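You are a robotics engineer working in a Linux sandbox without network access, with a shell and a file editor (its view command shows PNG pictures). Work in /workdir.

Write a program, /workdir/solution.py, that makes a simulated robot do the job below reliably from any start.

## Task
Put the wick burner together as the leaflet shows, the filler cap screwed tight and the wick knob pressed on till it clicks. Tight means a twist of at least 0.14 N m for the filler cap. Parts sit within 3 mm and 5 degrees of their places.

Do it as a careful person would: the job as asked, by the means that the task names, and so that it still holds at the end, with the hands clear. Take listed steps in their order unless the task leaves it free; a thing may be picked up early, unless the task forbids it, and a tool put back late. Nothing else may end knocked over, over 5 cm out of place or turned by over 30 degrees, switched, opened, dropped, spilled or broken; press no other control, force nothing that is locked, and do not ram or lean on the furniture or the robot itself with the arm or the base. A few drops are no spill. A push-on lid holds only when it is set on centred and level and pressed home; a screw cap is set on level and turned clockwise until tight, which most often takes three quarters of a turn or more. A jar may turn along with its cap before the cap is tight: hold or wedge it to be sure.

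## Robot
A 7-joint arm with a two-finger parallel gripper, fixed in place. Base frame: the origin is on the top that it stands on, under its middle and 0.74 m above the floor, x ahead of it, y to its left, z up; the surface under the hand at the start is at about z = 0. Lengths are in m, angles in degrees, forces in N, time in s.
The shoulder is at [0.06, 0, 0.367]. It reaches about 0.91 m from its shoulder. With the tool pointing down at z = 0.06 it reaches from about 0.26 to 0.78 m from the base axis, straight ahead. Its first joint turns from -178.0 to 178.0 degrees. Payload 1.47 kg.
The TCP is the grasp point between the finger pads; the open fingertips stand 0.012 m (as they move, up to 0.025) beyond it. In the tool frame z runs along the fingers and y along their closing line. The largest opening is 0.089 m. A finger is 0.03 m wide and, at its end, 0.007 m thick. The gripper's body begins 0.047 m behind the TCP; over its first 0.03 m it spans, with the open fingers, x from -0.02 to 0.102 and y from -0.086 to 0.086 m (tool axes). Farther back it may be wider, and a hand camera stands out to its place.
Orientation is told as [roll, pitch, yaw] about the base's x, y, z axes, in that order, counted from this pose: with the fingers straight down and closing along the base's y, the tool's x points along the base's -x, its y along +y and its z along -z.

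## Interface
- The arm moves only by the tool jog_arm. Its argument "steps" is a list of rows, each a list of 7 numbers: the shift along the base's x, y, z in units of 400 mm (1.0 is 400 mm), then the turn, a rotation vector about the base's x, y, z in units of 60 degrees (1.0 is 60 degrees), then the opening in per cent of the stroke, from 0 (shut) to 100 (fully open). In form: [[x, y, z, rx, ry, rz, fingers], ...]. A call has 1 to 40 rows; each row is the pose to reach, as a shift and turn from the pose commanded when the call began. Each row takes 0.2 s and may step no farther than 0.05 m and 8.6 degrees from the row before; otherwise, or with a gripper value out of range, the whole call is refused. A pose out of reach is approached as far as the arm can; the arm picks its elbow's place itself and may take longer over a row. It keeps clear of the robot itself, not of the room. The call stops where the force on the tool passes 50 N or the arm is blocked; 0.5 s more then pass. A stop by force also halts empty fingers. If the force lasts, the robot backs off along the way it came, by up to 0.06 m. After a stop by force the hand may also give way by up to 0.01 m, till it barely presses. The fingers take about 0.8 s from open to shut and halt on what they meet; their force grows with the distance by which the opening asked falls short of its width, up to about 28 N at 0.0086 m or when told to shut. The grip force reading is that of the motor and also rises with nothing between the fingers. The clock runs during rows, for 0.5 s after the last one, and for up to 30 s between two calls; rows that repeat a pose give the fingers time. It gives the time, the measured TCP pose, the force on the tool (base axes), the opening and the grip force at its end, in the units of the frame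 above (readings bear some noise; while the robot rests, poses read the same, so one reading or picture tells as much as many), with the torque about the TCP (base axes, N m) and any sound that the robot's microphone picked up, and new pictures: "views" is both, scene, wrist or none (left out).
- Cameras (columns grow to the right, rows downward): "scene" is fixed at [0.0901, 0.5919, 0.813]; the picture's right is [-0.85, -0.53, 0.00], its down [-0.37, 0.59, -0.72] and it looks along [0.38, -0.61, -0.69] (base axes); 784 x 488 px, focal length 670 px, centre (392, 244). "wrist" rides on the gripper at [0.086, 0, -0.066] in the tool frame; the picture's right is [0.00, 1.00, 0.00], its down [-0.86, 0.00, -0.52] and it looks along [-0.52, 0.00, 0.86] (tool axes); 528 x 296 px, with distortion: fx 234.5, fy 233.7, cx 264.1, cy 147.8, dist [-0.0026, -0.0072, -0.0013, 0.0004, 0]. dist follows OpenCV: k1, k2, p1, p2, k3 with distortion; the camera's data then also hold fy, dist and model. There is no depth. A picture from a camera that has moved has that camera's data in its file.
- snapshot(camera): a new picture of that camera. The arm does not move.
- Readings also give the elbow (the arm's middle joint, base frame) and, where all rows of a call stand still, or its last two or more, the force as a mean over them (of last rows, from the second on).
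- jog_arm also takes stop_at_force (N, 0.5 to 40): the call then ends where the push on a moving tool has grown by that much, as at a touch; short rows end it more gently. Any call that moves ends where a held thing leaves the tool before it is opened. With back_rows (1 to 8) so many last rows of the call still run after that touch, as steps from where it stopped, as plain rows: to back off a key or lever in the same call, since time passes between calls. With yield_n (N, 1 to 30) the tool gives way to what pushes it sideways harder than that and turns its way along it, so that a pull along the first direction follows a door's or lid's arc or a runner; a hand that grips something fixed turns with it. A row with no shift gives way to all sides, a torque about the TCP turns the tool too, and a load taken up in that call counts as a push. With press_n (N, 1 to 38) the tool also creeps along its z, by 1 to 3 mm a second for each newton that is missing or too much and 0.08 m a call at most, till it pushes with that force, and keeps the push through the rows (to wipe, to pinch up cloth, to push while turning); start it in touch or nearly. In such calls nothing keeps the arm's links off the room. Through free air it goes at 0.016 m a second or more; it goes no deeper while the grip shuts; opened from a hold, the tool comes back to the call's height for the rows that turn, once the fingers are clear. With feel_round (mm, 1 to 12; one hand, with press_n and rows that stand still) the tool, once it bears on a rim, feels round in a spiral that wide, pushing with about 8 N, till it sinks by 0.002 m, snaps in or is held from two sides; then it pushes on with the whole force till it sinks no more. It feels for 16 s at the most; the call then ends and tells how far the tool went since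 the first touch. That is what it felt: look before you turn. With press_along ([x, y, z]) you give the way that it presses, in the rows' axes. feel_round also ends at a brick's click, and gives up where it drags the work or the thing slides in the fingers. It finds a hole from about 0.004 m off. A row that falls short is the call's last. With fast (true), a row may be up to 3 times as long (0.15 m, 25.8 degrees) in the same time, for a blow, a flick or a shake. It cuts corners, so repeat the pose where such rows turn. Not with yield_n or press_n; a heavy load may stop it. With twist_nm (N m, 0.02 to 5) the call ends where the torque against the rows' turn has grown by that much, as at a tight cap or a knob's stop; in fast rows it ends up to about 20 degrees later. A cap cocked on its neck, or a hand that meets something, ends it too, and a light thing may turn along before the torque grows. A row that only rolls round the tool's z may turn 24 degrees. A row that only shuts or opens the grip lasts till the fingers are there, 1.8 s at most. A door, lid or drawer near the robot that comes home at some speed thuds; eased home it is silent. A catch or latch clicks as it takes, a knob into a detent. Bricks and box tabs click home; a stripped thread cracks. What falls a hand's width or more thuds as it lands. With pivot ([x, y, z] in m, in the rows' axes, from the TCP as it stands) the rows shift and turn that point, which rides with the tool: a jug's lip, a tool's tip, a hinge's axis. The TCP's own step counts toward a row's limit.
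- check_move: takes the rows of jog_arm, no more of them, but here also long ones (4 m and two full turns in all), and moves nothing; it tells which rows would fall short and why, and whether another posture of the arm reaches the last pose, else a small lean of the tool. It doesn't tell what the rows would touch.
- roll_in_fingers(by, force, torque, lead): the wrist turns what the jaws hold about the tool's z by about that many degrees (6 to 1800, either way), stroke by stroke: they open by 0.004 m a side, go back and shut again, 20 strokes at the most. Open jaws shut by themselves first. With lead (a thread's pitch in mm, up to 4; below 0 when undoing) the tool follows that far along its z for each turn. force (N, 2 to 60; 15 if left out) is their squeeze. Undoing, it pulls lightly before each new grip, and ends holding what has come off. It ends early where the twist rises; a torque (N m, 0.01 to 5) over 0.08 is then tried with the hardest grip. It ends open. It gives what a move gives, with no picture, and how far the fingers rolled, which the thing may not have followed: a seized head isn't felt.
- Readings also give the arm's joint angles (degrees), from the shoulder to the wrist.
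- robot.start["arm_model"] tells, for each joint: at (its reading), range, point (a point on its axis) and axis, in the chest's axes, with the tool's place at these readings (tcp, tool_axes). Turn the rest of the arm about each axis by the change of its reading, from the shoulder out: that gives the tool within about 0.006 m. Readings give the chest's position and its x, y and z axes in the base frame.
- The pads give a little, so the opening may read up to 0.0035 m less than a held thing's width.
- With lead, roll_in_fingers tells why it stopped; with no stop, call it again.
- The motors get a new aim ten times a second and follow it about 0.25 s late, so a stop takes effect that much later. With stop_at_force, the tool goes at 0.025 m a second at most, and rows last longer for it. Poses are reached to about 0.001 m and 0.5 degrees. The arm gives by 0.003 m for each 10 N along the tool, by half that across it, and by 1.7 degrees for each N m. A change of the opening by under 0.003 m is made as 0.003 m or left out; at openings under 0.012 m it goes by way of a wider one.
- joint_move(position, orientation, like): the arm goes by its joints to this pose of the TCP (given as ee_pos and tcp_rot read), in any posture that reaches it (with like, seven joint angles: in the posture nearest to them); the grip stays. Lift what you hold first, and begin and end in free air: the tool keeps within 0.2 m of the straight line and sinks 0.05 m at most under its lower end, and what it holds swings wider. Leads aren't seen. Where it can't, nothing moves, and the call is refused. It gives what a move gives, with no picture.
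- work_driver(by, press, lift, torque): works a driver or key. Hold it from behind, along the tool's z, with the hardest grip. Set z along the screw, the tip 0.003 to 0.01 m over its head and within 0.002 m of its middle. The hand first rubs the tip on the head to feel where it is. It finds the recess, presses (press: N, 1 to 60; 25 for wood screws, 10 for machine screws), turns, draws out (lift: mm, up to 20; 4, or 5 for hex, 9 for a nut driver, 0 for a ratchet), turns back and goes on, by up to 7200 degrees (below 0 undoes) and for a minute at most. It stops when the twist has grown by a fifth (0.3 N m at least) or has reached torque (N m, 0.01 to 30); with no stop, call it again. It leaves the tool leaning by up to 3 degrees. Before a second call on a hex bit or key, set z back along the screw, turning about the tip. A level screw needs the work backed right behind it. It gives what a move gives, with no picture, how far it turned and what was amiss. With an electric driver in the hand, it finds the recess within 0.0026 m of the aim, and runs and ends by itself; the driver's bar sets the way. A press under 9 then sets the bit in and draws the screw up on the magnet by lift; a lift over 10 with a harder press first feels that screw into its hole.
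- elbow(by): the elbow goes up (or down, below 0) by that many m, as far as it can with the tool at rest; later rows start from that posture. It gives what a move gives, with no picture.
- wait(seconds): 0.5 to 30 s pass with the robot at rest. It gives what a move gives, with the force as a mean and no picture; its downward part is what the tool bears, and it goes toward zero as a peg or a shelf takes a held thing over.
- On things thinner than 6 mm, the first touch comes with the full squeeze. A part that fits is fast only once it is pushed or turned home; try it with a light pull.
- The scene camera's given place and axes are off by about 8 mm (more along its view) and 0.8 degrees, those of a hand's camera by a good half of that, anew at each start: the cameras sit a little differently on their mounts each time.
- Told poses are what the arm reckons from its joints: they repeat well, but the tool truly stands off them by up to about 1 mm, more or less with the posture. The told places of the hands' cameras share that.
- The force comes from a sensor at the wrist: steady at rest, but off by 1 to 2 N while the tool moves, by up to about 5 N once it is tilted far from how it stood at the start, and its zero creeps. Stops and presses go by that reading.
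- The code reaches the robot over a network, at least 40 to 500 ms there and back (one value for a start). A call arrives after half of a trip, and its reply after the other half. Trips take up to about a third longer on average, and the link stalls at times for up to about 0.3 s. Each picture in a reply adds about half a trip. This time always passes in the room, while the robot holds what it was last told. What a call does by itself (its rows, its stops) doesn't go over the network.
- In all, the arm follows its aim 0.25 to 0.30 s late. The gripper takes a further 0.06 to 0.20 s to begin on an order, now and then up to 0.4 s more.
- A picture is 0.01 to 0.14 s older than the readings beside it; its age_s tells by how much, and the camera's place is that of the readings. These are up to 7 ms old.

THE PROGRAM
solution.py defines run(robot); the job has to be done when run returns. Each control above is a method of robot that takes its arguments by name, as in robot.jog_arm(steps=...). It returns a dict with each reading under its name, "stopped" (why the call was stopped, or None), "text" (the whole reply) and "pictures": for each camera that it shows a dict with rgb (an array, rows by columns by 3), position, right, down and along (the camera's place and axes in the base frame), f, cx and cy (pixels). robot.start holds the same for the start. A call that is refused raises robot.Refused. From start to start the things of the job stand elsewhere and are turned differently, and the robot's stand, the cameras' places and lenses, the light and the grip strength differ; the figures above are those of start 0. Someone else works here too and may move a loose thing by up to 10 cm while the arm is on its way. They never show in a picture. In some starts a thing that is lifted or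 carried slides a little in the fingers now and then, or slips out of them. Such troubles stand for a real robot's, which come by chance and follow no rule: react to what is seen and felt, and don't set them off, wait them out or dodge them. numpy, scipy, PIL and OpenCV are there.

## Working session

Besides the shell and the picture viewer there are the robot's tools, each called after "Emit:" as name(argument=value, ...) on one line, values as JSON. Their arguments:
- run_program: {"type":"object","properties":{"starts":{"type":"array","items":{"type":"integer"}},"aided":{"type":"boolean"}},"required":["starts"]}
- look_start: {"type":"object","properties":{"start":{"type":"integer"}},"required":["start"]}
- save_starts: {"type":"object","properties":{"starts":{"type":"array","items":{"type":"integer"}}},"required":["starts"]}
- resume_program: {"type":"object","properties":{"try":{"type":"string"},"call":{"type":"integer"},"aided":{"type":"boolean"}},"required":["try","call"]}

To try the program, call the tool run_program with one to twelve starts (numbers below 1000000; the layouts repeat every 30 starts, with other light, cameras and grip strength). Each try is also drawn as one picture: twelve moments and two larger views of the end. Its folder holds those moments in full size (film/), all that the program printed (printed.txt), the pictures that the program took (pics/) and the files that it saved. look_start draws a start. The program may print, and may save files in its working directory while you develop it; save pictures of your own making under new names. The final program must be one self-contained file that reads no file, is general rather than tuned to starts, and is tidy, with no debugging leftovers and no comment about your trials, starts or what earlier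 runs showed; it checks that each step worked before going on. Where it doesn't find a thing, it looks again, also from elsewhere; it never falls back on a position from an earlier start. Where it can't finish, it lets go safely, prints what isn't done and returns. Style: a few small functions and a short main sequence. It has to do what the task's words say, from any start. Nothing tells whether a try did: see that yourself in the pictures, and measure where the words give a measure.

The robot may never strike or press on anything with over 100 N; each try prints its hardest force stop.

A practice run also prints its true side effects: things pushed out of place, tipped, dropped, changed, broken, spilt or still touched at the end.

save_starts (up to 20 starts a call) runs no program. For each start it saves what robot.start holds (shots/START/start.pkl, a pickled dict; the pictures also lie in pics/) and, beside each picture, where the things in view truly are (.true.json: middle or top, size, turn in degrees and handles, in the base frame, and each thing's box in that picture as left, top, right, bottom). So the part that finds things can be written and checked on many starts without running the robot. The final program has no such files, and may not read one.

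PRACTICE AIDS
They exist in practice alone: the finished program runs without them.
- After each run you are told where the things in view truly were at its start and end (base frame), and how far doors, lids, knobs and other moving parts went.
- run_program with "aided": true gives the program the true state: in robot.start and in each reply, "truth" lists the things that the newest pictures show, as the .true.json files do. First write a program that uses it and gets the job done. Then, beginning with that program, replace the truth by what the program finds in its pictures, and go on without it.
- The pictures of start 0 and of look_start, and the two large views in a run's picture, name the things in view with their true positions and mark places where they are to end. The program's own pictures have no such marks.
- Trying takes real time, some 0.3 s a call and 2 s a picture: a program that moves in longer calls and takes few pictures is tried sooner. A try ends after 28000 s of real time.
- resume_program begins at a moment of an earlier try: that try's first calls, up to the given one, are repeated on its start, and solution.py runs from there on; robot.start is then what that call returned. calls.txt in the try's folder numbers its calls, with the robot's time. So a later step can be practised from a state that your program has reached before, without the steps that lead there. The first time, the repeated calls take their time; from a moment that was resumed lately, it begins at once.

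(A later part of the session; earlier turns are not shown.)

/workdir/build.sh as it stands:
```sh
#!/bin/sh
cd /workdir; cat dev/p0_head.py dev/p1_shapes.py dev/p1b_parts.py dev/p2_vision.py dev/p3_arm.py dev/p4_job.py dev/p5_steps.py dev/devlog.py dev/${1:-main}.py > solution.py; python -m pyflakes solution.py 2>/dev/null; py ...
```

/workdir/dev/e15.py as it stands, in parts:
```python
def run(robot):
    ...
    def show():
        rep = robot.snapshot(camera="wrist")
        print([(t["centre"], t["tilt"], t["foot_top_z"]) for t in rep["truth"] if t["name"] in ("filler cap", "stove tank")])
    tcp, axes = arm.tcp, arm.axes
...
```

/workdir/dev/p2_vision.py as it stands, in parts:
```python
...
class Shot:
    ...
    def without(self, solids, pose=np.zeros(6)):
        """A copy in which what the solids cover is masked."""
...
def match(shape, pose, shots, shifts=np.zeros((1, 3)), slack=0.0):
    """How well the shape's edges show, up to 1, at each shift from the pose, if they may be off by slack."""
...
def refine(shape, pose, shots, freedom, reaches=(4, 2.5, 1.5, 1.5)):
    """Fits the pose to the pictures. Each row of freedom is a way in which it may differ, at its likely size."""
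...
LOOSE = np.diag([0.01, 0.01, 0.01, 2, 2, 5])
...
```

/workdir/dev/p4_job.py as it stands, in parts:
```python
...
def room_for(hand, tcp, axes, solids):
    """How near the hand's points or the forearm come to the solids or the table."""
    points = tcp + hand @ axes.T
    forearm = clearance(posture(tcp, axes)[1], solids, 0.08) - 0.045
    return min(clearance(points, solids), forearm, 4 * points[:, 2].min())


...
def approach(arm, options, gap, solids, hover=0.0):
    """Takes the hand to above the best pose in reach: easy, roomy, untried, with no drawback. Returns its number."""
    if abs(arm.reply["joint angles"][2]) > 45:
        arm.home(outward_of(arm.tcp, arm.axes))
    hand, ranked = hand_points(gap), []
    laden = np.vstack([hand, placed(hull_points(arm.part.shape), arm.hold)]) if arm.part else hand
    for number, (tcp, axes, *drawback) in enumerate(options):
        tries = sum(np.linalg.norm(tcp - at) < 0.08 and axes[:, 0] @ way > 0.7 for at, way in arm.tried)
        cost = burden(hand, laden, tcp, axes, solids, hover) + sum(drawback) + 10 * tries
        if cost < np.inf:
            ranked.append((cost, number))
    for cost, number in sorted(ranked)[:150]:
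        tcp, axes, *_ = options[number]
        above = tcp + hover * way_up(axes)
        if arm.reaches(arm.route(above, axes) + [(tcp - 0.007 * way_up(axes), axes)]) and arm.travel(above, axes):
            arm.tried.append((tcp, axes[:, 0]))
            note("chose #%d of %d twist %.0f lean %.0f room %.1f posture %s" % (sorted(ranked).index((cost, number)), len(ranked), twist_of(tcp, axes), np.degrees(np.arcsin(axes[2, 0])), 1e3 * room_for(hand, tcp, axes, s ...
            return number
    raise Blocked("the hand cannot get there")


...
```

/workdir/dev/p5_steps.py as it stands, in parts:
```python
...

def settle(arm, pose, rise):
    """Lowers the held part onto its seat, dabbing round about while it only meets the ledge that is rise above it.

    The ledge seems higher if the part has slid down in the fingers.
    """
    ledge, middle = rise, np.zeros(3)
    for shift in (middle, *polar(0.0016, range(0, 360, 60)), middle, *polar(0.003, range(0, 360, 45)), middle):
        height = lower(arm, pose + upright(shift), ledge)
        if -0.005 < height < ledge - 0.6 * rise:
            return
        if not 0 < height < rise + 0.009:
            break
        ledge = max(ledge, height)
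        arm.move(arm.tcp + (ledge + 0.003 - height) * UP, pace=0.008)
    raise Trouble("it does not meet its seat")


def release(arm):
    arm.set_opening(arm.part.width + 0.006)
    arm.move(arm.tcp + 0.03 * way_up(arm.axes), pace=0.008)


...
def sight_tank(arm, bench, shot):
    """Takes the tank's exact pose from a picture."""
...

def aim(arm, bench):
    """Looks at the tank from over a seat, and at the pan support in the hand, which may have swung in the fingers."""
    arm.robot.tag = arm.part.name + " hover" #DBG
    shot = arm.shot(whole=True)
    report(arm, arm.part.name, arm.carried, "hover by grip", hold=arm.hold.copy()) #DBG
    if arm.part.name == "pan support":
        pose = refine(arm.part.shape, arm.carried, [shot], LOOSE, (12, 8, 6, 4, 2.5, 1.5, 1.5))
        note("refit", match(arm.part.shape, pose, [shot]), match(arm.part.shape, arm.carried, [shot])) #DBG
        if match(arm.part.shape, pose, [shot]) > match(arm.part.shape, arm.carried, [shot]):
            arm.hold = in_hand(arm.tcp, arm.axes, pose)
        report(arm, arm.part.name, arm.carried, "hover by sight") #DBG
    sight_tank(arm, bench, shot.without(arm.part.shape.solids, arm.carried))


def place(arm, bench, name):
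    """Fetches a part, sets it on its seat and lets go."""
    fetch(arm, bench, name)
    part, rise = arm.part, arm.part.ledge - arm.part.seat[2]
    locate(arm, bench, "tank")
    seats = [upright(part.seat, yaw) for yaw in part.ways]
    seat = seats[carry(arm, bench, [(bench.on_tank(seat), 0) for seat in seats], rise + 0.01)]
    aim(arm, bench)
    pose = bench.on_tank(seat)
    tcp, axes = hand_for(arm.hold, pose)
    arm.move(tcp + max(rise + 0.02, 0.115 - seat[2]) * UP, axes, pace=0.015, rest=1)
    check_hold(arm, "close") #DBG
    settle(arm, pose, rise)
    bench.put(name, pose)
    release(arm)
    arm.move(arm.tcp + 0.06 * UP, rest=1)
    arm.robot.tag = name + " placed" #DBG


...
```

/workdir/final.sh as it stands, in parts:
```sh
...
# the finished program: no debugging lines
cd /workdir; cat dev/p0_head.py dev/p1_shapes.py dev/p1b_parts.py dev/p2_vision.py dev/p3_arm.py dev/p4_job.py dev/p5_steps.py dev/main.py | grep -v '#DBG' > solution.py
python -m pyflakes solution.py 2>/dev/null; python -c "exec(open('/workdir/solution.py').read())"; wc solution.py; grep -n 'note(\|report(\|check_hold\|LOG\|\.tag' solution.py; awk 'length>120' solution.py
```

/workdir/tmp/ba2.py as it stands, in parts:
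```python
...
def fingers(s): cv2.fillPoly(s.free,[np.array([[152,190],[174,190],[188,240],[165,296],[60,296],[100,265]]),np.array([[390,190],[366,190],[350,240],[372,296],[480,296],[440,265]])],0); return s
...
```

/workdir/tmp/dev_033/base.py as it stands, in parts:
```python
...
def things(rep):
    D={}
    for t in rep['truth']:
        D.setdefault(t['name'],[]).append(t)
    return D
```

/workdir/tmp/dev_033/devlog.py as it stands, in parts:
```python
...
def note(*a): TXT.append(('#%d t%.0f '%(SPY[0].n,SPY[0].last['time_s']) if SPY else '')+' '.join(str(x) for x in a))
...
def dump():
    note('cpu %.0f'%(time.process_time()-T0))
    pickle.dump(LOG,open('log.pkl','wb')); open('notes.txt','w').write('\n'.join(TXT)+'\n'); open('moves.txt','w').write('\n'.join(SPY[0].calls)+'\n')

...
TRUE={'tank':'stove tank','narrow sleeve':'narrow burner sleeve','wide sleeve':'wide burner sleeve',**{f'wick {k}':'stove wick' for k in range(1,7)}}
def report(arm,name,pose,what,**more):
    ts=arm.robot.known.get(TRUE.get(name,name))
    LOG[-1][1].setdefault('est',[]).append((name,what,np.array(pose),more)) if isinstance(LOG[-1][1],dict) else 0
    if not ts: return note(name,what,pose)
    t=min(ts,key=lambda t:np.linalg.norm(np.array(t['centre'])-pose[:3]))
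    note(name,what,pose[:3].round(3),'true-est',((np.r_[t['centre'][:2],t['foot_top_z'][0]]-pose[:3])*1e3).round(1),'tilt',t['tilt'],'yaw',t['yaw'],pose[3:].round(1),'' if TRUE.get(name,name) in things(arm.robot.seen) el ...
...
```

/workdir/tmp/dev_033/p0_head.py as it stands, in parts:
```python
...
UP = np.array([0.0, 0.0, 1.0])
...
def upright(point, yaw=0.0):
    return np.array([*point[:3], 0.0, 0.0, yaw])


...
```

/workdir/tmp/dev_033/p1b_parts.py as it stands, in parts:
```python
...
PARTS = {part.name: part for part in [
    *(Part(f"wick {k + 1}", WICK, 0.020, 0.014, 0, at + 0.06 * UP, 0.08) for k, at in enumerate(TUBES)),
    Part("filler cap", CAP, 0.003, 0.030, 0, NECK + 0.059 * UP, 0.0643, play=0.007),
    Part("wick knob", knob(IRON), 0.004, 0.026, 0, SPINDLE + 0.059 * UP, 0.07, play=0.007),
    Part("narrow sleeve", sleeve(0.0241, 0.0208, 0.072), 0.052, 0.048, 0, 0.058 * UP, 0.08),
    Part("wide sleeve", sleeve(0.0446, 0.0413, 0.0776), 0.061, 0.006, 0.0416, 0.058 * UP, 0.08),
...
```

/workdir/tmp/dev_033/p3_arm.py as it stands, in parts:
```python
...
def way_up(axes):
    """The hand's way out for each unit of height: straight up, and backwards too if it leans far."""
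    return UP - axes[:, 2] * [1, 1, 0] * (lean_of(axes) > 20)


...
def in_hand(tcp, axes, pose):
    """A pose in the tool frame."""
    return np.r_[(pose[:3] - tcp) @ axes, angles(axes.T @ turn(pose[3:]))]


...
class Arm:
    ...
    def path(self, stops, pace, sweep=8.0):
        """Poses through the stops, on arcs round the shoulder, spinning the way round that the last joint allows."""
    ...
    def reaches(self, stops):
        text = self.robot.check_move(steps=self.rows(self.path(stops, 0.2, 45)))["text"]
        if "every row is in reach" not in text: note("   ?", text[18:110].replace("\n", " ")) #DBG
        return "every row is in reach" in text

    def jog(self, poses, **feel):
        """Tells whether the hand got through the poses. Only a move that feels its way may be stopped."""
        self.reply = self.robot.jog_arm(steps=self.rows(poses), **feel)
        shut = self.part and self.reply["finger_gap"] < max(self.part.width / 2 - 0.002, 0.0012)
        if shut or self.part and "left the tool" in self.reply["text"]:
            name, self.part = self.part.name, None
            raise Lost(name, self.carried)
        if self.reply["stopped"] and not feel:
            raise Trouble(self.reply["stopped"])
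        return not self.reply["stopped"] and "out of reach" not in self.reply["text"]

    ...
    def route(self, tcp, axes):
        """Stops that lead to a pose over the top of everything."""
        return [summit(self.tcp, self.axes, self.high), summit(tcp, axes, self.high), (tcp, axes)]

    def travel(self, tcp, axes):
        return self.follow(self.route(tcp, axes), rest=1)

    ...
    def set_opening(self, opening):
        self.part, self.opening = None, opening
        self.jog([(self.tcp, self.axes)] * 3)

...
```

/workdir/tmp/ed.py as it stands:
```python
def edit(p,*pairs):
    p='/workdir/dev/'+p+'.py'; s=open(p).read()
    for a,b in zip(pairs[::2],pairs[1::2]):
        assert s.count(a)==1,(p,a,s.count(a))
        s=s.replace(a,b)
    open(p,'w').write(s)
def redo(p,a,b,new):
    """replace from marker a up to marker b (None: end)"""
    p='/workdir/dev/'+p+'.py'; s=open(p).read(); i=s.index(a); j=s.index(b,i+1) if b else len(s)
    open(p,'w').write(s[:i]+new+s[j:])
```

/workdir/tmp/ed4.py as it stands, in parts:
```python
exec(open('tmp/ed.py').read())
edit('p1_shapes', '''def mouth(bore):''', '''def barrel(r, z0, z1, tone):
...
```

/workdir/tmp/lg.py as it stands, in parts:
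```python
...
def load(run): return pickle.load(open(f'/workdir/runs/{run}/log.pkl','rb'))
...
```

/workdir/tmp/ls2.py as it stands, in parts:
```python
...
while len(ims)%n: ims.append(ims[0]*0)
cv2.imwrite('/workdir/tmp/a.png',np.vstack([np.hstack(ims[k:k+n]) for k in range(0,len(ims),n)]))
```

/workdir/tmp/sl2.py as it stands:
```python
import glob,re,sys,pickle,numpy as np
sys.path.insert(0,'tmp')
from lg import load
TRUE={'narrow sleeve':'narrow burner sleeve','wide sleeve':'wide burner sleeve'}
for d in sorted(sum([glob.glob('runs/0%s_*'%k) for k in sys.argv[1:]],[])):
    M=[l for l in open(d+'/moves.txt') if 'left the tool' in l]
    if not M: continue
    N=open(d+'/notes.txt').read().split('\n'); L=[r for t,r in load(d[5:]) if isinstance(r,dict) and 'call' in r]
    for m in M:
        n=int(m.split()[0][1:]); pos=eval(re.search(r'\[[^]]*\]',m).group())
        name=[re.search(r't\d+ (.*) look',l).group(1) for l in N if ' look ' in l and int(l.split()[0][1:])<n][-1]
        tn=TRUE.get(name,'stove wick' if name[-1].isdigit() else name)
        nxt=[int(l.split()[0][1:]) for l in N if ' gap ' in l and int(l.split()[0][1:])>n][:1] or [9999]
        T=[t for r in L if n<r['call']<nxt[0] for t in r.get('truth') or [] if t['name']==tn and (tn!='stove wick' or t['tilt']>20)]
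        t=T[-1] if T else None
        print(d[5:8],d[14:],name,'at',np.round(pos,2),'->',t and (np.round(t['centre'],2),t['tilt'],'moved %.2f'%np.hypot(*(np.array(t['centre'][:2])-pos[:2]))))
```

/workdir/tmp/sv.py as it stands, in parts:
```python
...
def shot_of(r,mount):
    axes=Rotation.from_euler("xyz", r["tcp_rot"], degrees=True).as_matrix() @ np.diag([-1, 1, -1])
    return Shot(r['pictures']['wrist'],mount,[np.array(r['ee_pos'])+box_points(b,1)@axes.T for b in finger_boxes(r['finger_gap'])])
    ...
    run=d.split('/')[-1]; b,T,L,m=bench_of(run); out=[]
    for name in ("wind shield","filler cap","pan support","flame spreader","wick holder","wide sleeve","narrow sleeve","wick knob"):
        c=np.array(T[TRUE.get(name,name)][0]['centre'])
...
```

```bash
cd /workdir && python - <<'E'
exec(open('tmp/ed.py').read())
edit('p1b_parts','NECK + 0.059 * UP, 0.0643, play','NECK + 0.059 * UP, 0.08, play')
edit('p3_arm','''        """Tells whether the hand got through the poses. Only a move that feels its way may be stopped."""''','''        """Tells whether the hand got through the poses. It may be stopped only by what it feels for."""''')
edit('p3_arm','''        if self.reply["stopped"] and not feel:''','''        if self.reply["stopped"] and (not feel or "blocked" in self.reply["stopped"]):''')
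edit('p3_arm','''    def travel(self, tcp, axes):''','''    def descent(self, tcp, axes):
        """The poses on the way down at the end of the route to a pose."""
        stops = self.route(tcp, axes)
        return self.path(stops, 0.015)[len(self.path(stops[:2], 0.015)):]

    def travel(self, tcp, axes):''')
edit('p4_job','''        if arm.reaches(arm.route(above, axes) + [(tcp - 0.007 * way_up(axes), axes)]) and arm.travel(above, axes):
''','''        if any(room_for(laden, *pose, solids) < 0.002 for pose in arm.descent(above, axes)[:-1]):
            note("   descent refused") #DBG
            continue
        if arm.reaches(arm.route(above, axes) + [(tcp - 0.007 * way_up(axes), axes)]) and arm.travel(above, axes):
''')
E
cat > tmp/un.py <<'E'
# usage: un.py run first last -> montage of an unaided run's wrist pictures (picture numbers)
import cv2,numpy as np,glob,sys
run=sys.argv[1]; fs=sorted(glob.glob(f'/workdir/runs/{run}/pics/*_wrist.png'))
if len(sys.argv)==3: fs=[f for f in fs if str(int(f[-13:-10])) in sys.argv[2].split(',')]
else: fs=[f for f in fs if int(sys.argv[2])<=int(f[-13:-10])<=int(sys.argv[3])]
n=3 if len(fs)<=9 else 4 if len(fs)<=20 else 5
ims=[]
for f in fs:
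    im=cv2.imread(f); im=np.uint8(255*(im/255)**.8); im=cv2.resize(im,None,fx=3/n,fy=3/n,interpolation=cv2.INTER_AREA); cv2.putText(im,f[-13:-10],(3,14),0,.5,(0,255,255),1); ims.append(im)
while len(ims)%n: ims.append(ims[0]*0)
cv2.imwrite('/workdir/tmp/a.png',np.vstack([np.hstack(ims[k:k+n]) for k in range(0,len(ims),n)]))
E
ls runs/035_start158/pics | grep png | tail -32 | cut -c1-3 | tr '\n' ' '; python tmp/un.py 035_start158 600 900
```

```text
504 507 515 519 523 532 535 543 548 553 562 565 573 577 580 590 593 678 682 692 695 781 784 793 796 804 809 821 825 834 837 845 
```

View /workdir/tmp/a.png

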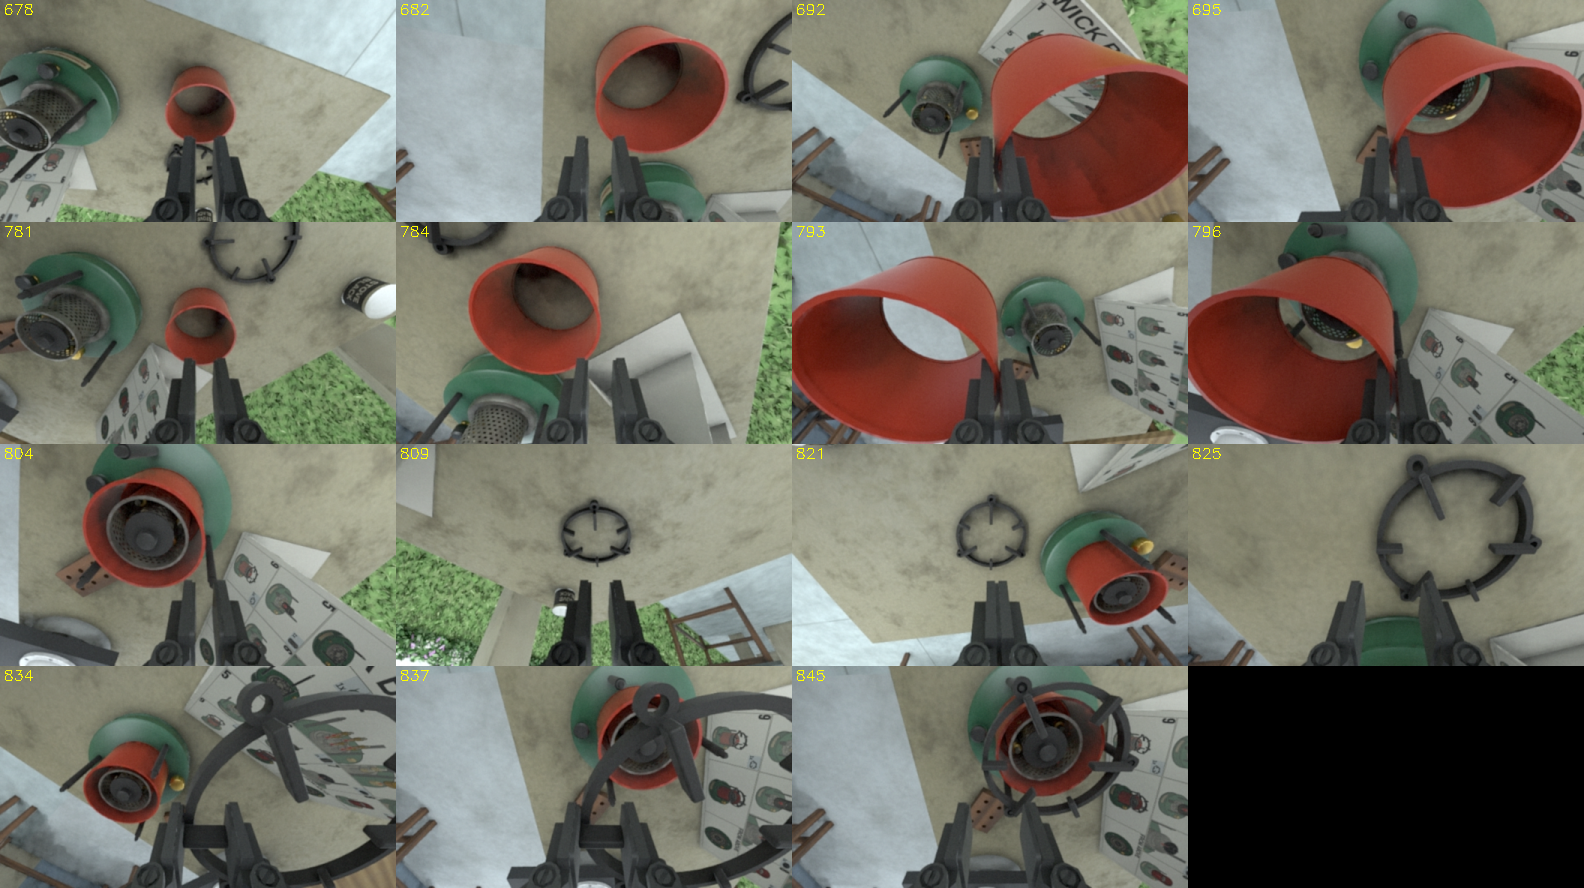

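```bash
cd /workdir && ./build.sh && cat tmp/lg.py && sed -n 1,25p tmp/sv.py
```

```text
import pickle,sys,cv2,numpy as np
sys.path.insert(0,'/workdir/tmp')
from mont import mont
def load(run): return pickle.load(open(f'/workdir/runs/{run}/log.pkl','rb'))
def bgr(rep,cam='wrist',gam=1.0):
    im=rep['pictures'][cam]['rgb'][...,::-1]
    return (255*(im/255.)**gam).astype(np.uint8)
# offline: true vs best false score of every part in the saved scans
import sys,glob,re; sys.path.insert(0,'/workdir/tmp')
from lg import *
exec(open('/workdir/solution.py').read())
def shot_of(r,mount):
    axes=Rotation.from_euler("xyz", r["tcp_rot"], degrees=True).as_matrix() @ np.diag([-1, 1, -1])
    return Shot(r['pictures']['wrist'],mount,[np.array(r['ee_pos'])+box_points(b,1)@axes.T for b in finger_boxes(r['finger_gap'])])
def bench_of(run):
    L=load(run); mount=[r for t,r in L if t=='mount'][0]; b=Bench()
    est=[e for t,r in L if isinstance(r,dict) for e in r.get('est',[])]
    b.put('tank',[e[2] for e in est if e[1]=='calibrated'][0])
    b.shots=[shot_of(r,mount) for t,r in L if t=='scan'][:5]
    rings=[s.project(b.tank[:3]+polar(0.16,np.arange(0,360,3))[None]) for s in b.shots]
    b.hue=np.median(np.vstack([s.hue(r)[s.shows(r)] for s,r in zip(b.shots,rings)]),0)
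    b.put('leaflet',[e[2] for e in est if e[0]=='leaflet'][0])
    T={}
    for t,r in L[:14]:
        if isinstance(r,dict): T.update(things(r))
    return b,T,L,mount
def what(T,q):
    d,n=min((apart(t['centre'],q),n) for n in T for t in T[n])
    return '('+(n[:9] if d<.05 else '%.2f,%.2f'%tuple(q[:2]))+')'
if __name__=='__main__':
  for d in sorted(glob.glob('/workdir/runs/02[56]_*'))[int(sys.argv[1])::2]:
    run=d.split('/')[-1]; b,T,L,m=bench_of(run); out=[]
```

```bash
cd /workdir && cat > tmp/hv.py <<'E'
# offline: slide of the held part measured in the hover picture
import sys,glob,re; sys.path.insert(0,'/workdir/tmp')
from sv import *
import collections
def data():
    try: return pickle.load(open('/workdir/tmp/hv.pkl','rb'))
    except FileNotFoundError: pass
    D=[]
    for d in sorted(glob.glob('/workdir/runs/02[56]_*')+glob.glob('/workdir/runs/03[013]_*')):
        run=d.split('/')[-1]
        try: L=load(run)
        except: continue
        mount=[r for t,r in L if t=='mount']
        for t,r in L:
            if not isinstance(r,dict): continue
            for name,what,pose,more in r.get('est',[]):
                if what=='hover by grip':
                    ts=things(r).get(TRUE.get(name,name),[])
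                    if not ts: continue
                    t=min(ts,key=lambda t:np.linalg.norm(np.array(t['centre'])-pose[:3]))
                    D.append((run,name,pose,t,{k:r[k] for k in ('pictures','ee_pos','tcp_rot','finger_gap','call')},mount[0]))
    pickle.dump(D,open('/workdir/tmp/hv.pkl','wb')); return D
def slide(shape,pose,shot):
    drops=np.arange(-0.002,0.0141,0.0005)
    sc=match(shape,pose,[shot],-drops[:,None]*UP,0.0003)
    return drops[sc.argmax()],sc.max(),sc[4]
if __name__=='__main__':
    R=collections.defaultdict(list)
    for run,name,pose,t,r,mount in data():
        if name=='pan support' or 5<t['tilt']<175: continue
        shape=PARTS[name].shape; h=max(s.z1 for s in shape.solids)
        true=pose[2]-np.mean(t['foot_top_z'])+{'flame spreader':.012}.get(name,h/2)
        shot=shot_of(r,mount); d,s,s0=slide(shape,pose,shot)
        R[re.sub(r' \d','',name)].append((1e3*true,1e3*d,s,s0,run[4:],r['call']))
    for n,v in R.items():
        a=np.array([x[:4] for x in v]); e=a[:,1]-a[:,0]; m=np.median(e)
        print(n,len(v),'bias %.1f'%m,'err p90 %.1f max %.1f'%(np.percentile(abs(e-m),90),abs(e-m).max()),'score p5 %.2f med %.2f'%(np.percentile(a[:,2],5),np.median(a[:,2])))
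        print('   slid:',[(round(x[0],1),round(x[1],1),round(float(x[2]),2)) for x in v if x[0]>3][:12])
        print('   bad:',[(round(x[0],1),round(x[1],1),round(float(x[2]),2),round(float(x[3]),2),x[4],x[5]) for x,ee in zip(v,e) if abs(ee-m)>2][:8])
E
python tmp/hv.py 2>&1 | sed 's/np.float64(\([^)]*\))/\1/g'
```

```text
wick 348 bias 12.2 err p90 7.6 max 15.2 score p5 0.29 med 0.43
   slid: []
   bad: [(0.3, 2.5, 0.45, -0.05, 'start61', 77), (0.2, -1.5, 0.42, 0.28, 'start61', 106), (-0.5, 14.0, 0.53, -0.3, 'start61', 136), (-0.4, 7.0, 0.37, 0.07, 'start61', 166), (-0.3, 8.0, 0.45, -0.17, 'start62', 79), (-0.0, 9.5, 0.55, -0.1, 'start69', 77), (-0.1, -0.5, 0.49, 0.45, 'start70', 168), (-0.3, 3.5, 0.43, -0.01, 'start75', 106)]
filler cap 56 bias 2.2 err p90 3.3 max 6.3 score p5 0.35 med 0.62
   slid: [(3.3, 2.5, 0.75)]
   bad: [(-0.1, 6.5, 0.51, -0.15, 'start61', 258), (-0.2, 0.0, 0.63, 0.63, 'start69', 291), (-1.0, -2.0, 0.7, 0.57, 'start82', 293), (3.3, 2.5, 0.75, 0.51, 'start103', 262), (2.6, -1.5, 0.52, 0.41, 'start90', 289), (-0.9, 4.0, 0.37, 0.36, 'start90', 326), (-0.5, 6.5, 0.39, -0.16, 'start121', 259), (-0.8, -1.0, 0.71, 0.66, 'start133', 257)]
wick knob 50 bias 0.8 err p90 1.4 max 2.7 score p5 0.32 med 0.52
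   slid: [(3.8, 4.5, 0.65)]
   bad: [(-0.2, 3.0, 0.48, 0.1, 'start128', 458), (0.4, -1.5, 0.45, 0.37, 'start154', 412)]
narrow sleeve 55 bias -0.0 err p90 1.1 max 14.1 score p5 0.14 med 0.39
   slid: [(7.2, 7.0, 0.35), (7.2, 6.0, 0.47), (6.3, 4.0, 0.15), (5.5, 4.5, 0.42), (5.4, 3.0, 0.13), (5.0, 4.0, 0.39), (3.7, 4.5, 0.4), (3.0, 2.5, 0.4), (3.8, 3.5, 0.45)]
   bad: [(6.3, 4.0, 0.15, -0.03, 'start75', 458), (5.4, 3.0, 0.13, -0.03, 'start75', 490), (-0.1, 14.0, 0.14, 0.01, 'start153', 448)]
wide sleeve 46 bias -0.2 err p90 14.2 max 14.4 score p5 0.09 med 0.21
   slid: [(4.4, 4.0, 0.42), (4.2, 1.5, 0.16), (6.1, 5.0, 0.1)]
   bad: [(-0.2, 14.0, 0.09, -0.01, 'start76', 466), (0.1, 14.0, 0.1, -0.03, 'start77', 503), (-0.5, 13.0, 0.17, -0.04, 'start104', 449), (-0.2, 13.0, 0.13, 0.07, 'start82', 523), (0.5, 14.0, 0.16, 0.06, 'start96', 529), (0.0, 14.0, 0.15, 0.06, 'start121', 483), (-0.3, 4.5, 0.14, 0.06, 'start127', 532), (4.2, 1.5, 0.16, -0.01, 'start136', 802)]
flame spreader 46 bias -0.5 err p90 1.3 max 1.5 score p5 0.38 med 0.52
   slid: [(5.8, 4.5, 0.5)]
   bad: []
wind shield 47 bias 1.0 err p90 1.8 max 2.5 score p5 0.58 med 0.68
   slid: [(3.9, 5.0, 0.68), (4.3, 5.5, 0.5), (5.9, 9.0, 0.7), (4.3, 4.0, 0.69)]
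   bad: [(5.9, 9.0, 0.7, 0.09, 'start94', 578), (0.7, -0.5, 0.64, 0.64, 'start123', 531), (0.5, 4.0, 0.68, 0.51, 'start126', 783), (0.4, 3.5, 0.62, 0.32, 'start148', 512)]
```

```bash
cd /workdir && python - <<'E'
exec(open('tmp/ed.py').read())
redo('p5_steps','def aim(arm, bench):','def place(arm','''def aim(arm, bench):
    """Looks at the tank from over a seat and, if that is shallow, at how the part has slid or swung in the fingers."""
    arm.robot.tag = arm.part.name + " hover" #DBG
    shot, part = arm.shot(whole=True), arm.part
    report(arm, arm.part.name, arm.carried, "hover by grip", hold=arm.hold.copy()) #DBG
    if part.ledge - part.seat[2] < 0.015:
        poses = [arm.carried - upright(slide * UP) for slide in np.arange(0, 0.012, 0.0005)]
        if part.name == "pan support":
            poses.append(refine(part.shape, arm.carried, [shot], LOOSE, (12, 8, 6, 4, 2.5, 1.5, 1.5)))
        arm.hold = in_hand(arm.tcp, arm.axes, max(poses, key=lambda pose: match(part.shape, pose, [shot])[0]))
        report(arm, arm.part.name, arm.carried, "hover by sight") #DBG
    sight_tank(arm, bench, shot.without(part.shape.solids, arm.carried))


''')
edit('p5_steps','''    """Fetches a part, sets it on its seat and lets go."""''','''    """Fetches a part, sets it on its seat and lets go. If it slips out at the seat, the next steps judge it."""''',
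'''    settle(arm, pose, rise)
''','''    with suppress(Lost):
        settle(arm, pose, rise)
''','arm.set_opening(arm.part.width + 0.006)','arm.set_opening(arm.reply["finger_gap"] + 0.006)')
E
./build.sh; ls runs/035_start157/pics | grep png | tail -26 | cut -c1-3 | tr '\n' ' '; python tmp/un.py 035_start157 610 900
```

```text
540 549 553 556 565 568 577 581 584 593 596 605 610 613 622 625 633 639 650 662 667 682 686 694 697 706 
```

View /workdir/tmp/a.png

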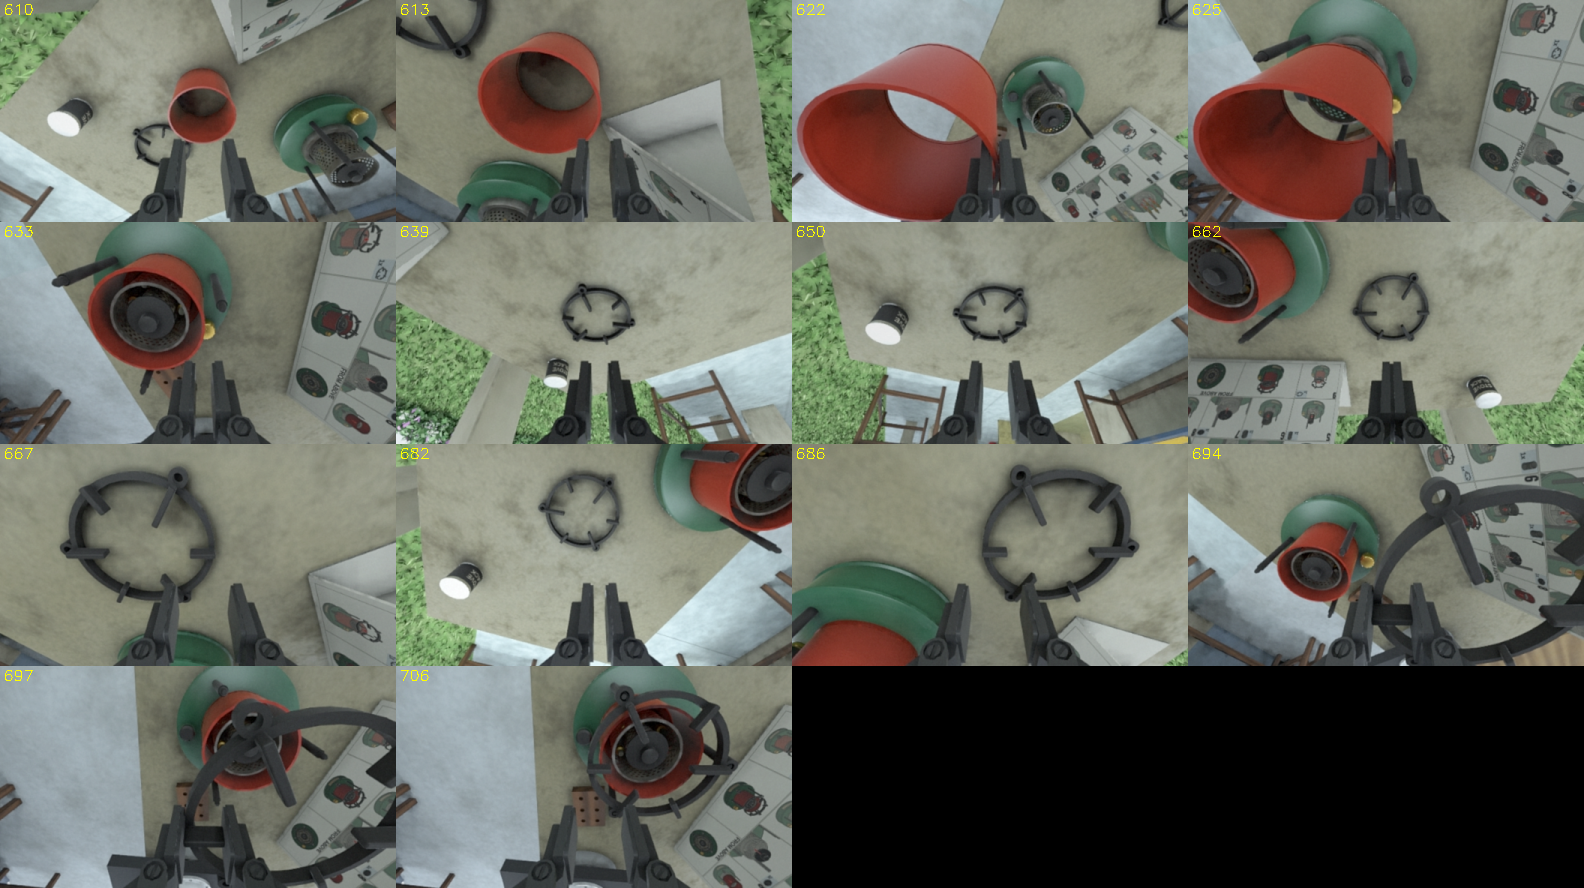

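```bash
cd /workdir && awk '{printf "%s:%s ",$1,substr($4,1,4)}' runs/035_start157/calls.txt | tr ' ' '\n' | sed -n 575,615p | tr '\n' ' '; echo; for d in runs/03[013]*; do grep -H -B3 "drawn" $d/notes.txt | grep "chose\|?" | cut -c6-150; done | head -30
```

```text
575:jog_ 576:jog_ 577:jog_ 578:jog_ 579:jog_ 580:jog_ 581:snap 582:jog_ 583:chec 584:jog_ 585:jog_ 586:snap 587:chec 588:chec 589:chec 590:chec 591:jog_ 592:jog_ 593:jog_ 594:chec 595:jog_ 596:jog_ 597:snap 598:chec 599:jog_ 600:jog_ 601:jog_ 602:jog_ 603:jog_ 604:jog_ 605:jog_ 606:chec 607:jog_ 608:jog_ 609:snap 610:chec 611:jog_ 612:jog_ 613:snap 614:jog_ 615:jog_ 
030_start120/notes.txt-#553 t1071 chose #1 of 3 twist 1 lean 24 room 7.6 posture [74. 59. 24.] [-11.  64.  -7.  70.  14.  23.  -9.]
030_start121/notes.txt-#569 t1003 chose #0 of 5 twist 140 lean -15 room 20.0 posture [37. 79. 53.] [ -10.   38.   10.   78.  -19.   54. -132.]
030_start121/notes.txt-#573 t1011 chose #0 of 1 twist 53 lean 30 room 2.0 posture [83. 42. 42.] [-28.  71.  13.  58.  20.  36. -70.]
030_start123/notes.txt-#544 t928 chose #0 of 6 twist 149 lean -15 room 20.0 posture [34. 84. 49.] [ -12.   35.   10.   84.  -17.   50. -140.]
030_start123/notes.txt-#548 t936 chose #0 of 3 twist 22 lean 16 room 15.5 posture [83. 36. 46.] [-13.  75.  -3.  44.  11.  46. -28.]
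030_start124/notes.txt-#591 t1020 chose #0 of 5 twist 149 lean -15 room 20.0 posture [35. 83. 50.] [ -20.   37.   20.   82.  -25.   52. -136.]
030_start124/notes.txt-#595 t1028 chose #0 of 3 twist -13 lean 16 room 15.5 posture [81. 40. 43.] [-8. 74. -4. 46.  0. 44. 14.]
030_start125/notes.txt-#629 t1020    ? row 4, 5 (row 4: the arm is stretched; short by 0.003 m and 8.0 degrees; another posture of 
030_start125/notes.txt-#632 t1028 chose #1 of 3 twist 13 lean 24 room 7.6 posture [75. 56. 26.] [-18.  65.  10.  68.  -6.  24. -12.]
030_start126/notes.txt-#802 t1586 chose #1 of 2 twist 8 lean 30 room 2.0 posture [73. 64. 14.] [-64.  63.   3.  76.   8.  11. -16.]
030_start127/notes.txt-#664 t1296 chose #0 of 5 twist 14 lean 30 room 20.0 posture [41. 75. 35.] [-22.  41.   6.  76.   5.  34. -16.]
030_start127/notes.txt-#668 t1303 chose #0 of 2 twist -36 lean 24 room 7.6 posture [86. 35. 42.] [ -3.  73. -15.  54.  -3.  36.  42.]
030_start128/notes.txt-#614 t1109 chose #0 of 6 twist 145 lean -15 room 20.0 posture [32. 87. 49.] [ -21.   34.   19.   86.  -25.   51. -132.]
030_start128/notes.txt-#618 t1117 chose #0 of 3 twist 8 lean 16 room 15.5 posture [74. 55. 36.] [-16.  68.   0.  59.   4.  37. -10.]
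030_start131/notes.txt-#560 t1033 chose #0 of 2 twist 27 lean 24 room 7.6 posture [80. 46. 34.] [-22.  69.  15.  61.  -4.  30. -28.]
030_start131/notes.txt-#607 t1121 chose #0 of 2 twist 27 lean 24 room 7.6 posture [79. 47. 33.] [-21.  69.  14.  61.  -3.  30. -29.]
031_start132/notes.txt-#515 t976 chose #0 of 5 twist -147 lean -15 room 20.0 posture [36. 81. 51.] [-31.  40. -27.  79.  30.  55. 132.]
031_start132/notes.txt-#519 t984 chose #0 of 4 twist -21 lean 24 room 16.0 posture [75. 55. 28.] [-32.  66. -12.  67.   2.  26.  23.]
031_start134/notes.txt-#529 t923 chose #0 of 5 twist 142 lean -15 room 20.0 posture [37. 79. 53.] [  -8.   37.    4.   79.  -15.   53. -135.]
031_start134/notes.txt-#533 t931 chose #0 of 4 twist -14 lean 16 room 16.0 posture [82. 38. 44.] [ -5.  77. -17.  43.  16.  46.   9.]
031_start135/notes.txt-#944 t2109 chose #0 of 7 twist 125 lean -15 room 20.0 posture [44. 67. 61.] [  -6.   44.   10.   66.  -22.   62. -117.]
031_start135/notes.txt-#948 t2118 chose #0 of 5 twist 27 lean 16 room 16.0 posture [81. 41. 45.] [-16.  74.   2.  47.   8.  45. -32.]
031_start136/notes.txt-#875 t1652 chose #0 of 14 twist -126 lean 0 room 20.0 posture [50. 48. 82.] [-19.  50. -13.  48.  10.  82. 122.]
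031_start136/notes.txt-#879 t1659 chose #0 of 7 twist 10 lean 0 room 16.0 posture [70. 56. 54.] [-25.  66.   8.  58.  -9.  57.  -5.]
031_start138/notes.txt-#632 t1086 chose #0 of 8 twist 154 lean 0 room 20.0 posture [54. 41. 85.] [ -22.   54.   13.   42.  -11.   84. -151.]
031_start138/notes.txt-#636 t1093 chose #0 of 4 twist 30 lean 8 room 16.0 posture [73. 53. 47.] [-20.  67.  -3.  56.   8.  49. -34.]
031_start139/notes.txt-#578 t1057 chose #0 of 7 twist 154 lean -15 room 20.0 posture [27. 96. 44.] [ -10.   26.   -2.   96.   -8.   44. -150.]
031_start139/notes.txt-#582 t1065 chose #0 of 6 twist 21 lean 8 room 16.0 posture [80. 40. 53.] [-12.  75. -19.  44.  25.  57. -30.]
031_start142/notes.txt-#855 t1685 chose #0 of 4 twist 8 lean 24 room 16.0 posture [75. 55. 26.] [26. 66.  8. 68. -7. 24. -5.]
031_start142/notes.txt-#902 t1776 chose #0 of 14 twist -143 lean 0 room 20.0 posture [49. 50. 81.] [ 52.  52. -29.  49.  23.  84. 134.]
```

```bash
cd /workdir && ls runs/035_start166/pics | grep png | cut -c1-3 | sed -n 50,75p | tr '\n' ' '; python tmp/un.py 035_start166 255 345
```

```text
250 259 266 270 300 303 311 314 323 399 403 408 417 420 428 448 452 455 465 468 476 480 483 492 495 503 
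```

View /workdir/tmp/a.png

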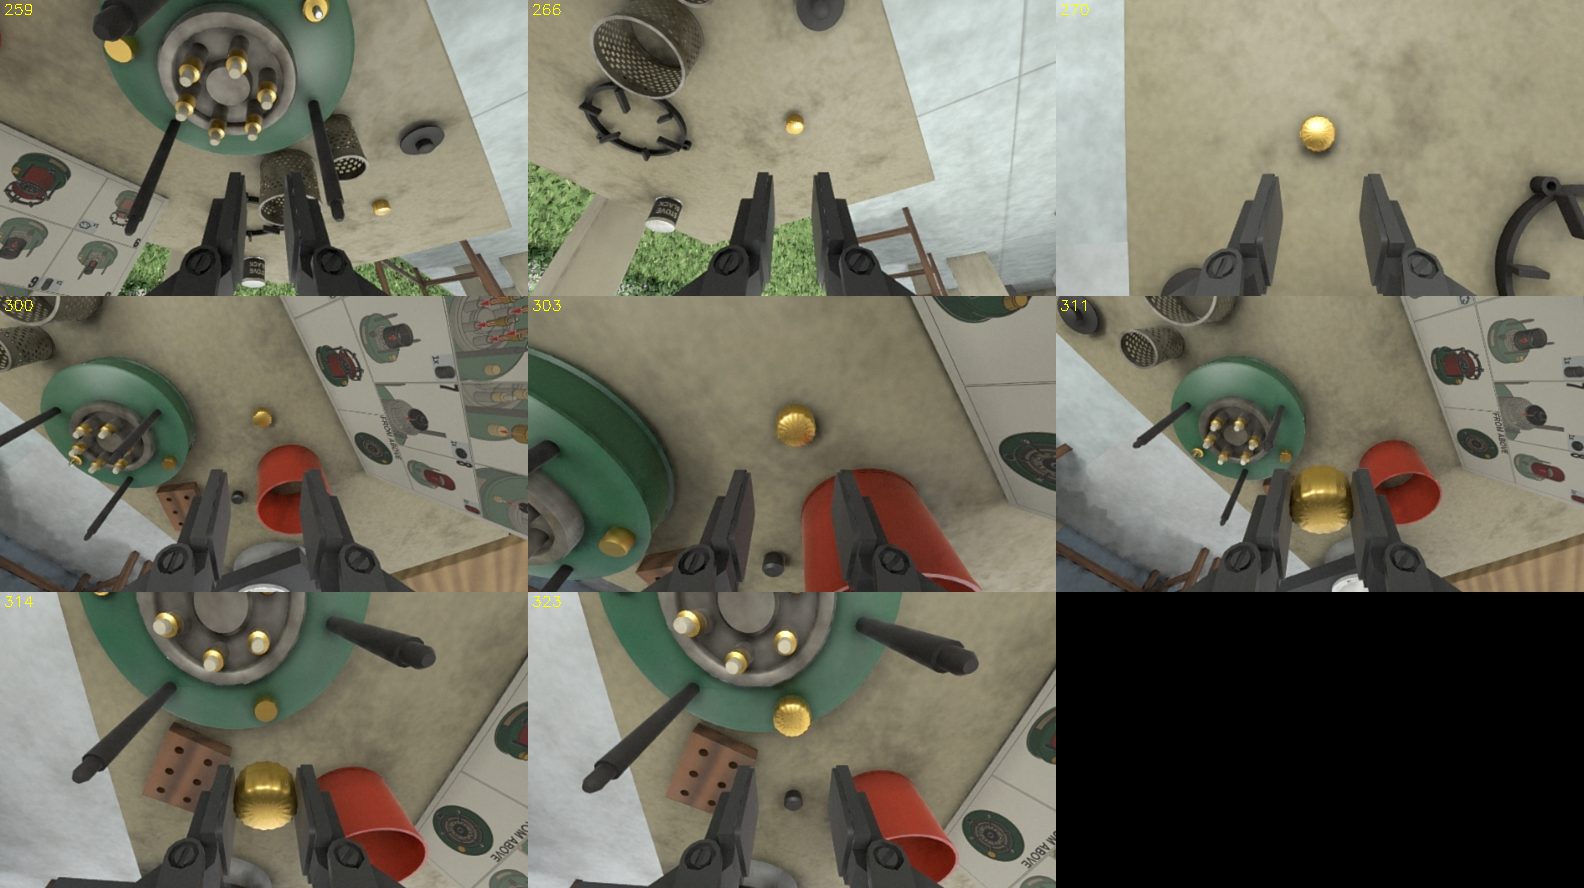

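```bash
cd /workdir && python tmp/sl2.py 25 26 30 31 33 2>&1 | cut -c1-170
```

```text
025 61 wick knob at [ 0.13 -0.37  0.06] -> (array([ 0.11, -0.35,  0.01]), 78, 'moved 0.03')
025 62 flame spreader at [0.75 0.09 0.08] -> (array([0.74, 0.08, 0.01]), 0, 'moved 0.01')
025 76 filler cap at [ 0.52 -0.27  0.06] -> (array([ 0.52, -0.27,  0.01]), 0, 'moved 0.00')
025 78 wind shield at [ 0.25 -0.16  0.14] -> (array([ 0.28, -0.12,  0.05]), 0, 'moved 0.06')
026 103 narrow sleeve at [0.57 0.43 0.11] -> (array([0.56, 0.44, 0.04]), 0, 'moved 0.01')
026 103 pan support at [0.72 0.15 0.3 ] -> (array([0.73, 0.09, 0.01]), 0, 'moved 0.07')
026 75 wind shield at [ 0.24 -0.2   0.41] -> (array([-0.  , -0.31,  0.05]), 180, 'moved 0.27')
026 82 pan support at [0.69 0.37 0.11] -> (array([0.64, 0.35, 0.01]), 0, 'moved 0.05')
026 90 filler cap at [0.78 0.01 0.33] -> (array([0.8 , 0.02, 0.01]), 180, 'moved 0.02')
026 90 filler cap at [ 0.64 -0.31  0.32] -> (array([ 0.66, -0.28,  0.01]), 180, 'moved 0.03')
026 90 filler cap at [ 0.66 -0.28  0.11] -> None
026 90 filler cap at [ 0.64 -0.27  0.06] -> (array([ 0.64, -0.27,  0.01]), 180, 'moved 0.00')
026 93 wide sleeve at [ 0.71 -0.08  0.34] -> (array([-0.9 ,  1.93, -0.7 ]), 90, 'moved 2.58')
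026 94 wide sleeve at [ 0.69 -0.07  0.33] -> (array([ 0.68, -0.11,  0.04]), 0, 'moved 0.04')
026 95 filler cap at [0.81 0.07 0.06] -> (array([0.81, 0.07, 0.01]), 0, 'moved 0.00')
030 122 wick knob at [ 0.5  -0.17  0.33] -> (array([ 0.83, -0.3 ,  0.01]), 78, 'moved 0.35')
030 126 flame spreader at [ 0.36 -0.53  0.34] -> (array([ 0.47, -0.5 ,  0.01]), 0, 'moved 0.12')
030 126 flame spreader at [ 0.47 -0.5   0.23] -> (array([ 0.46, -0.54,  0.01]), 0, 'moved 0.04')
030 129 narrow sleeve at [ 0.68 -0.36  0.16] -> (array([ 0.56, -0.41,  0.03]), 89, 'moved 0.13')
030 130 wick knob at [ 0.6  -0.22  0.13] -> (array([ 0.6 , -0.1 ,  0.01]), 79, 'moved 0.11')
031 136 filler cap at [ 0.62 -0.28  0.11] -> None
031 136 filler cap at [ 0.62 -0.29  0.06] -> (array([ 0.63, -0.3 ,  0.01]), 180, 'moved 0.02')
031 136 filler cap at [ 0.46 -0.24  0.11] -> (array([ 0.46, -0.24,  0.01]), 0, 'moved 0.00')
031 137 wick 5 at [ 0.51 -0.17  0.35] -> (array([ 0.53, -0.19,  0.01]), 90, 'moved 0.02')
031 140 narrow sleeve at [ 0.64 -0.05  0.37] -> (array([ 0.59, -0.34,  0.02]), 90, 'moved 0.29')
031 140 wide sleeve at [ 0.69 -0.17  0.35] -> (array([ 0.81, -0.3 ,  0.04]), 180, 'moved 0.18')
031 141 wick 6 at [0.52 0.   0.35] -> (array([0.52, 0.01, 0.01]), 90, 'moved 0.01')
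031 142 filler cap at [0.46 0.55 0.24] -> (array([0.47, 0.56, 0.01]), 180, 'moved 0.01')
031 142 pan support at [0.6  0.41 0.32] -> (array([0.56, 0.46, 0.01]), 180, 'moved 0.07')
033 147 wind shield at [ 0.25 -0.1   0.19] -> (array([ 0.21, -0.11,  0.05]), 0, 'moved 0.04')
033 151 pan support at [ 0.77 -0.14  0.06] -> (array([ 0.73, -0.2 ,  0.01]), 0, 'moved 0.07')
033 153 flame spreader at [0.69 0.01 0.34] -> (array([ 0.67, -0.36,  0.01]), 0, 'moved 0.37')
033 153 flame spreader at [ 0.64 -0.09  0.34] -> (array([ 0.75, -0.27,  0.01]), 0, 'moved 0.21')
```

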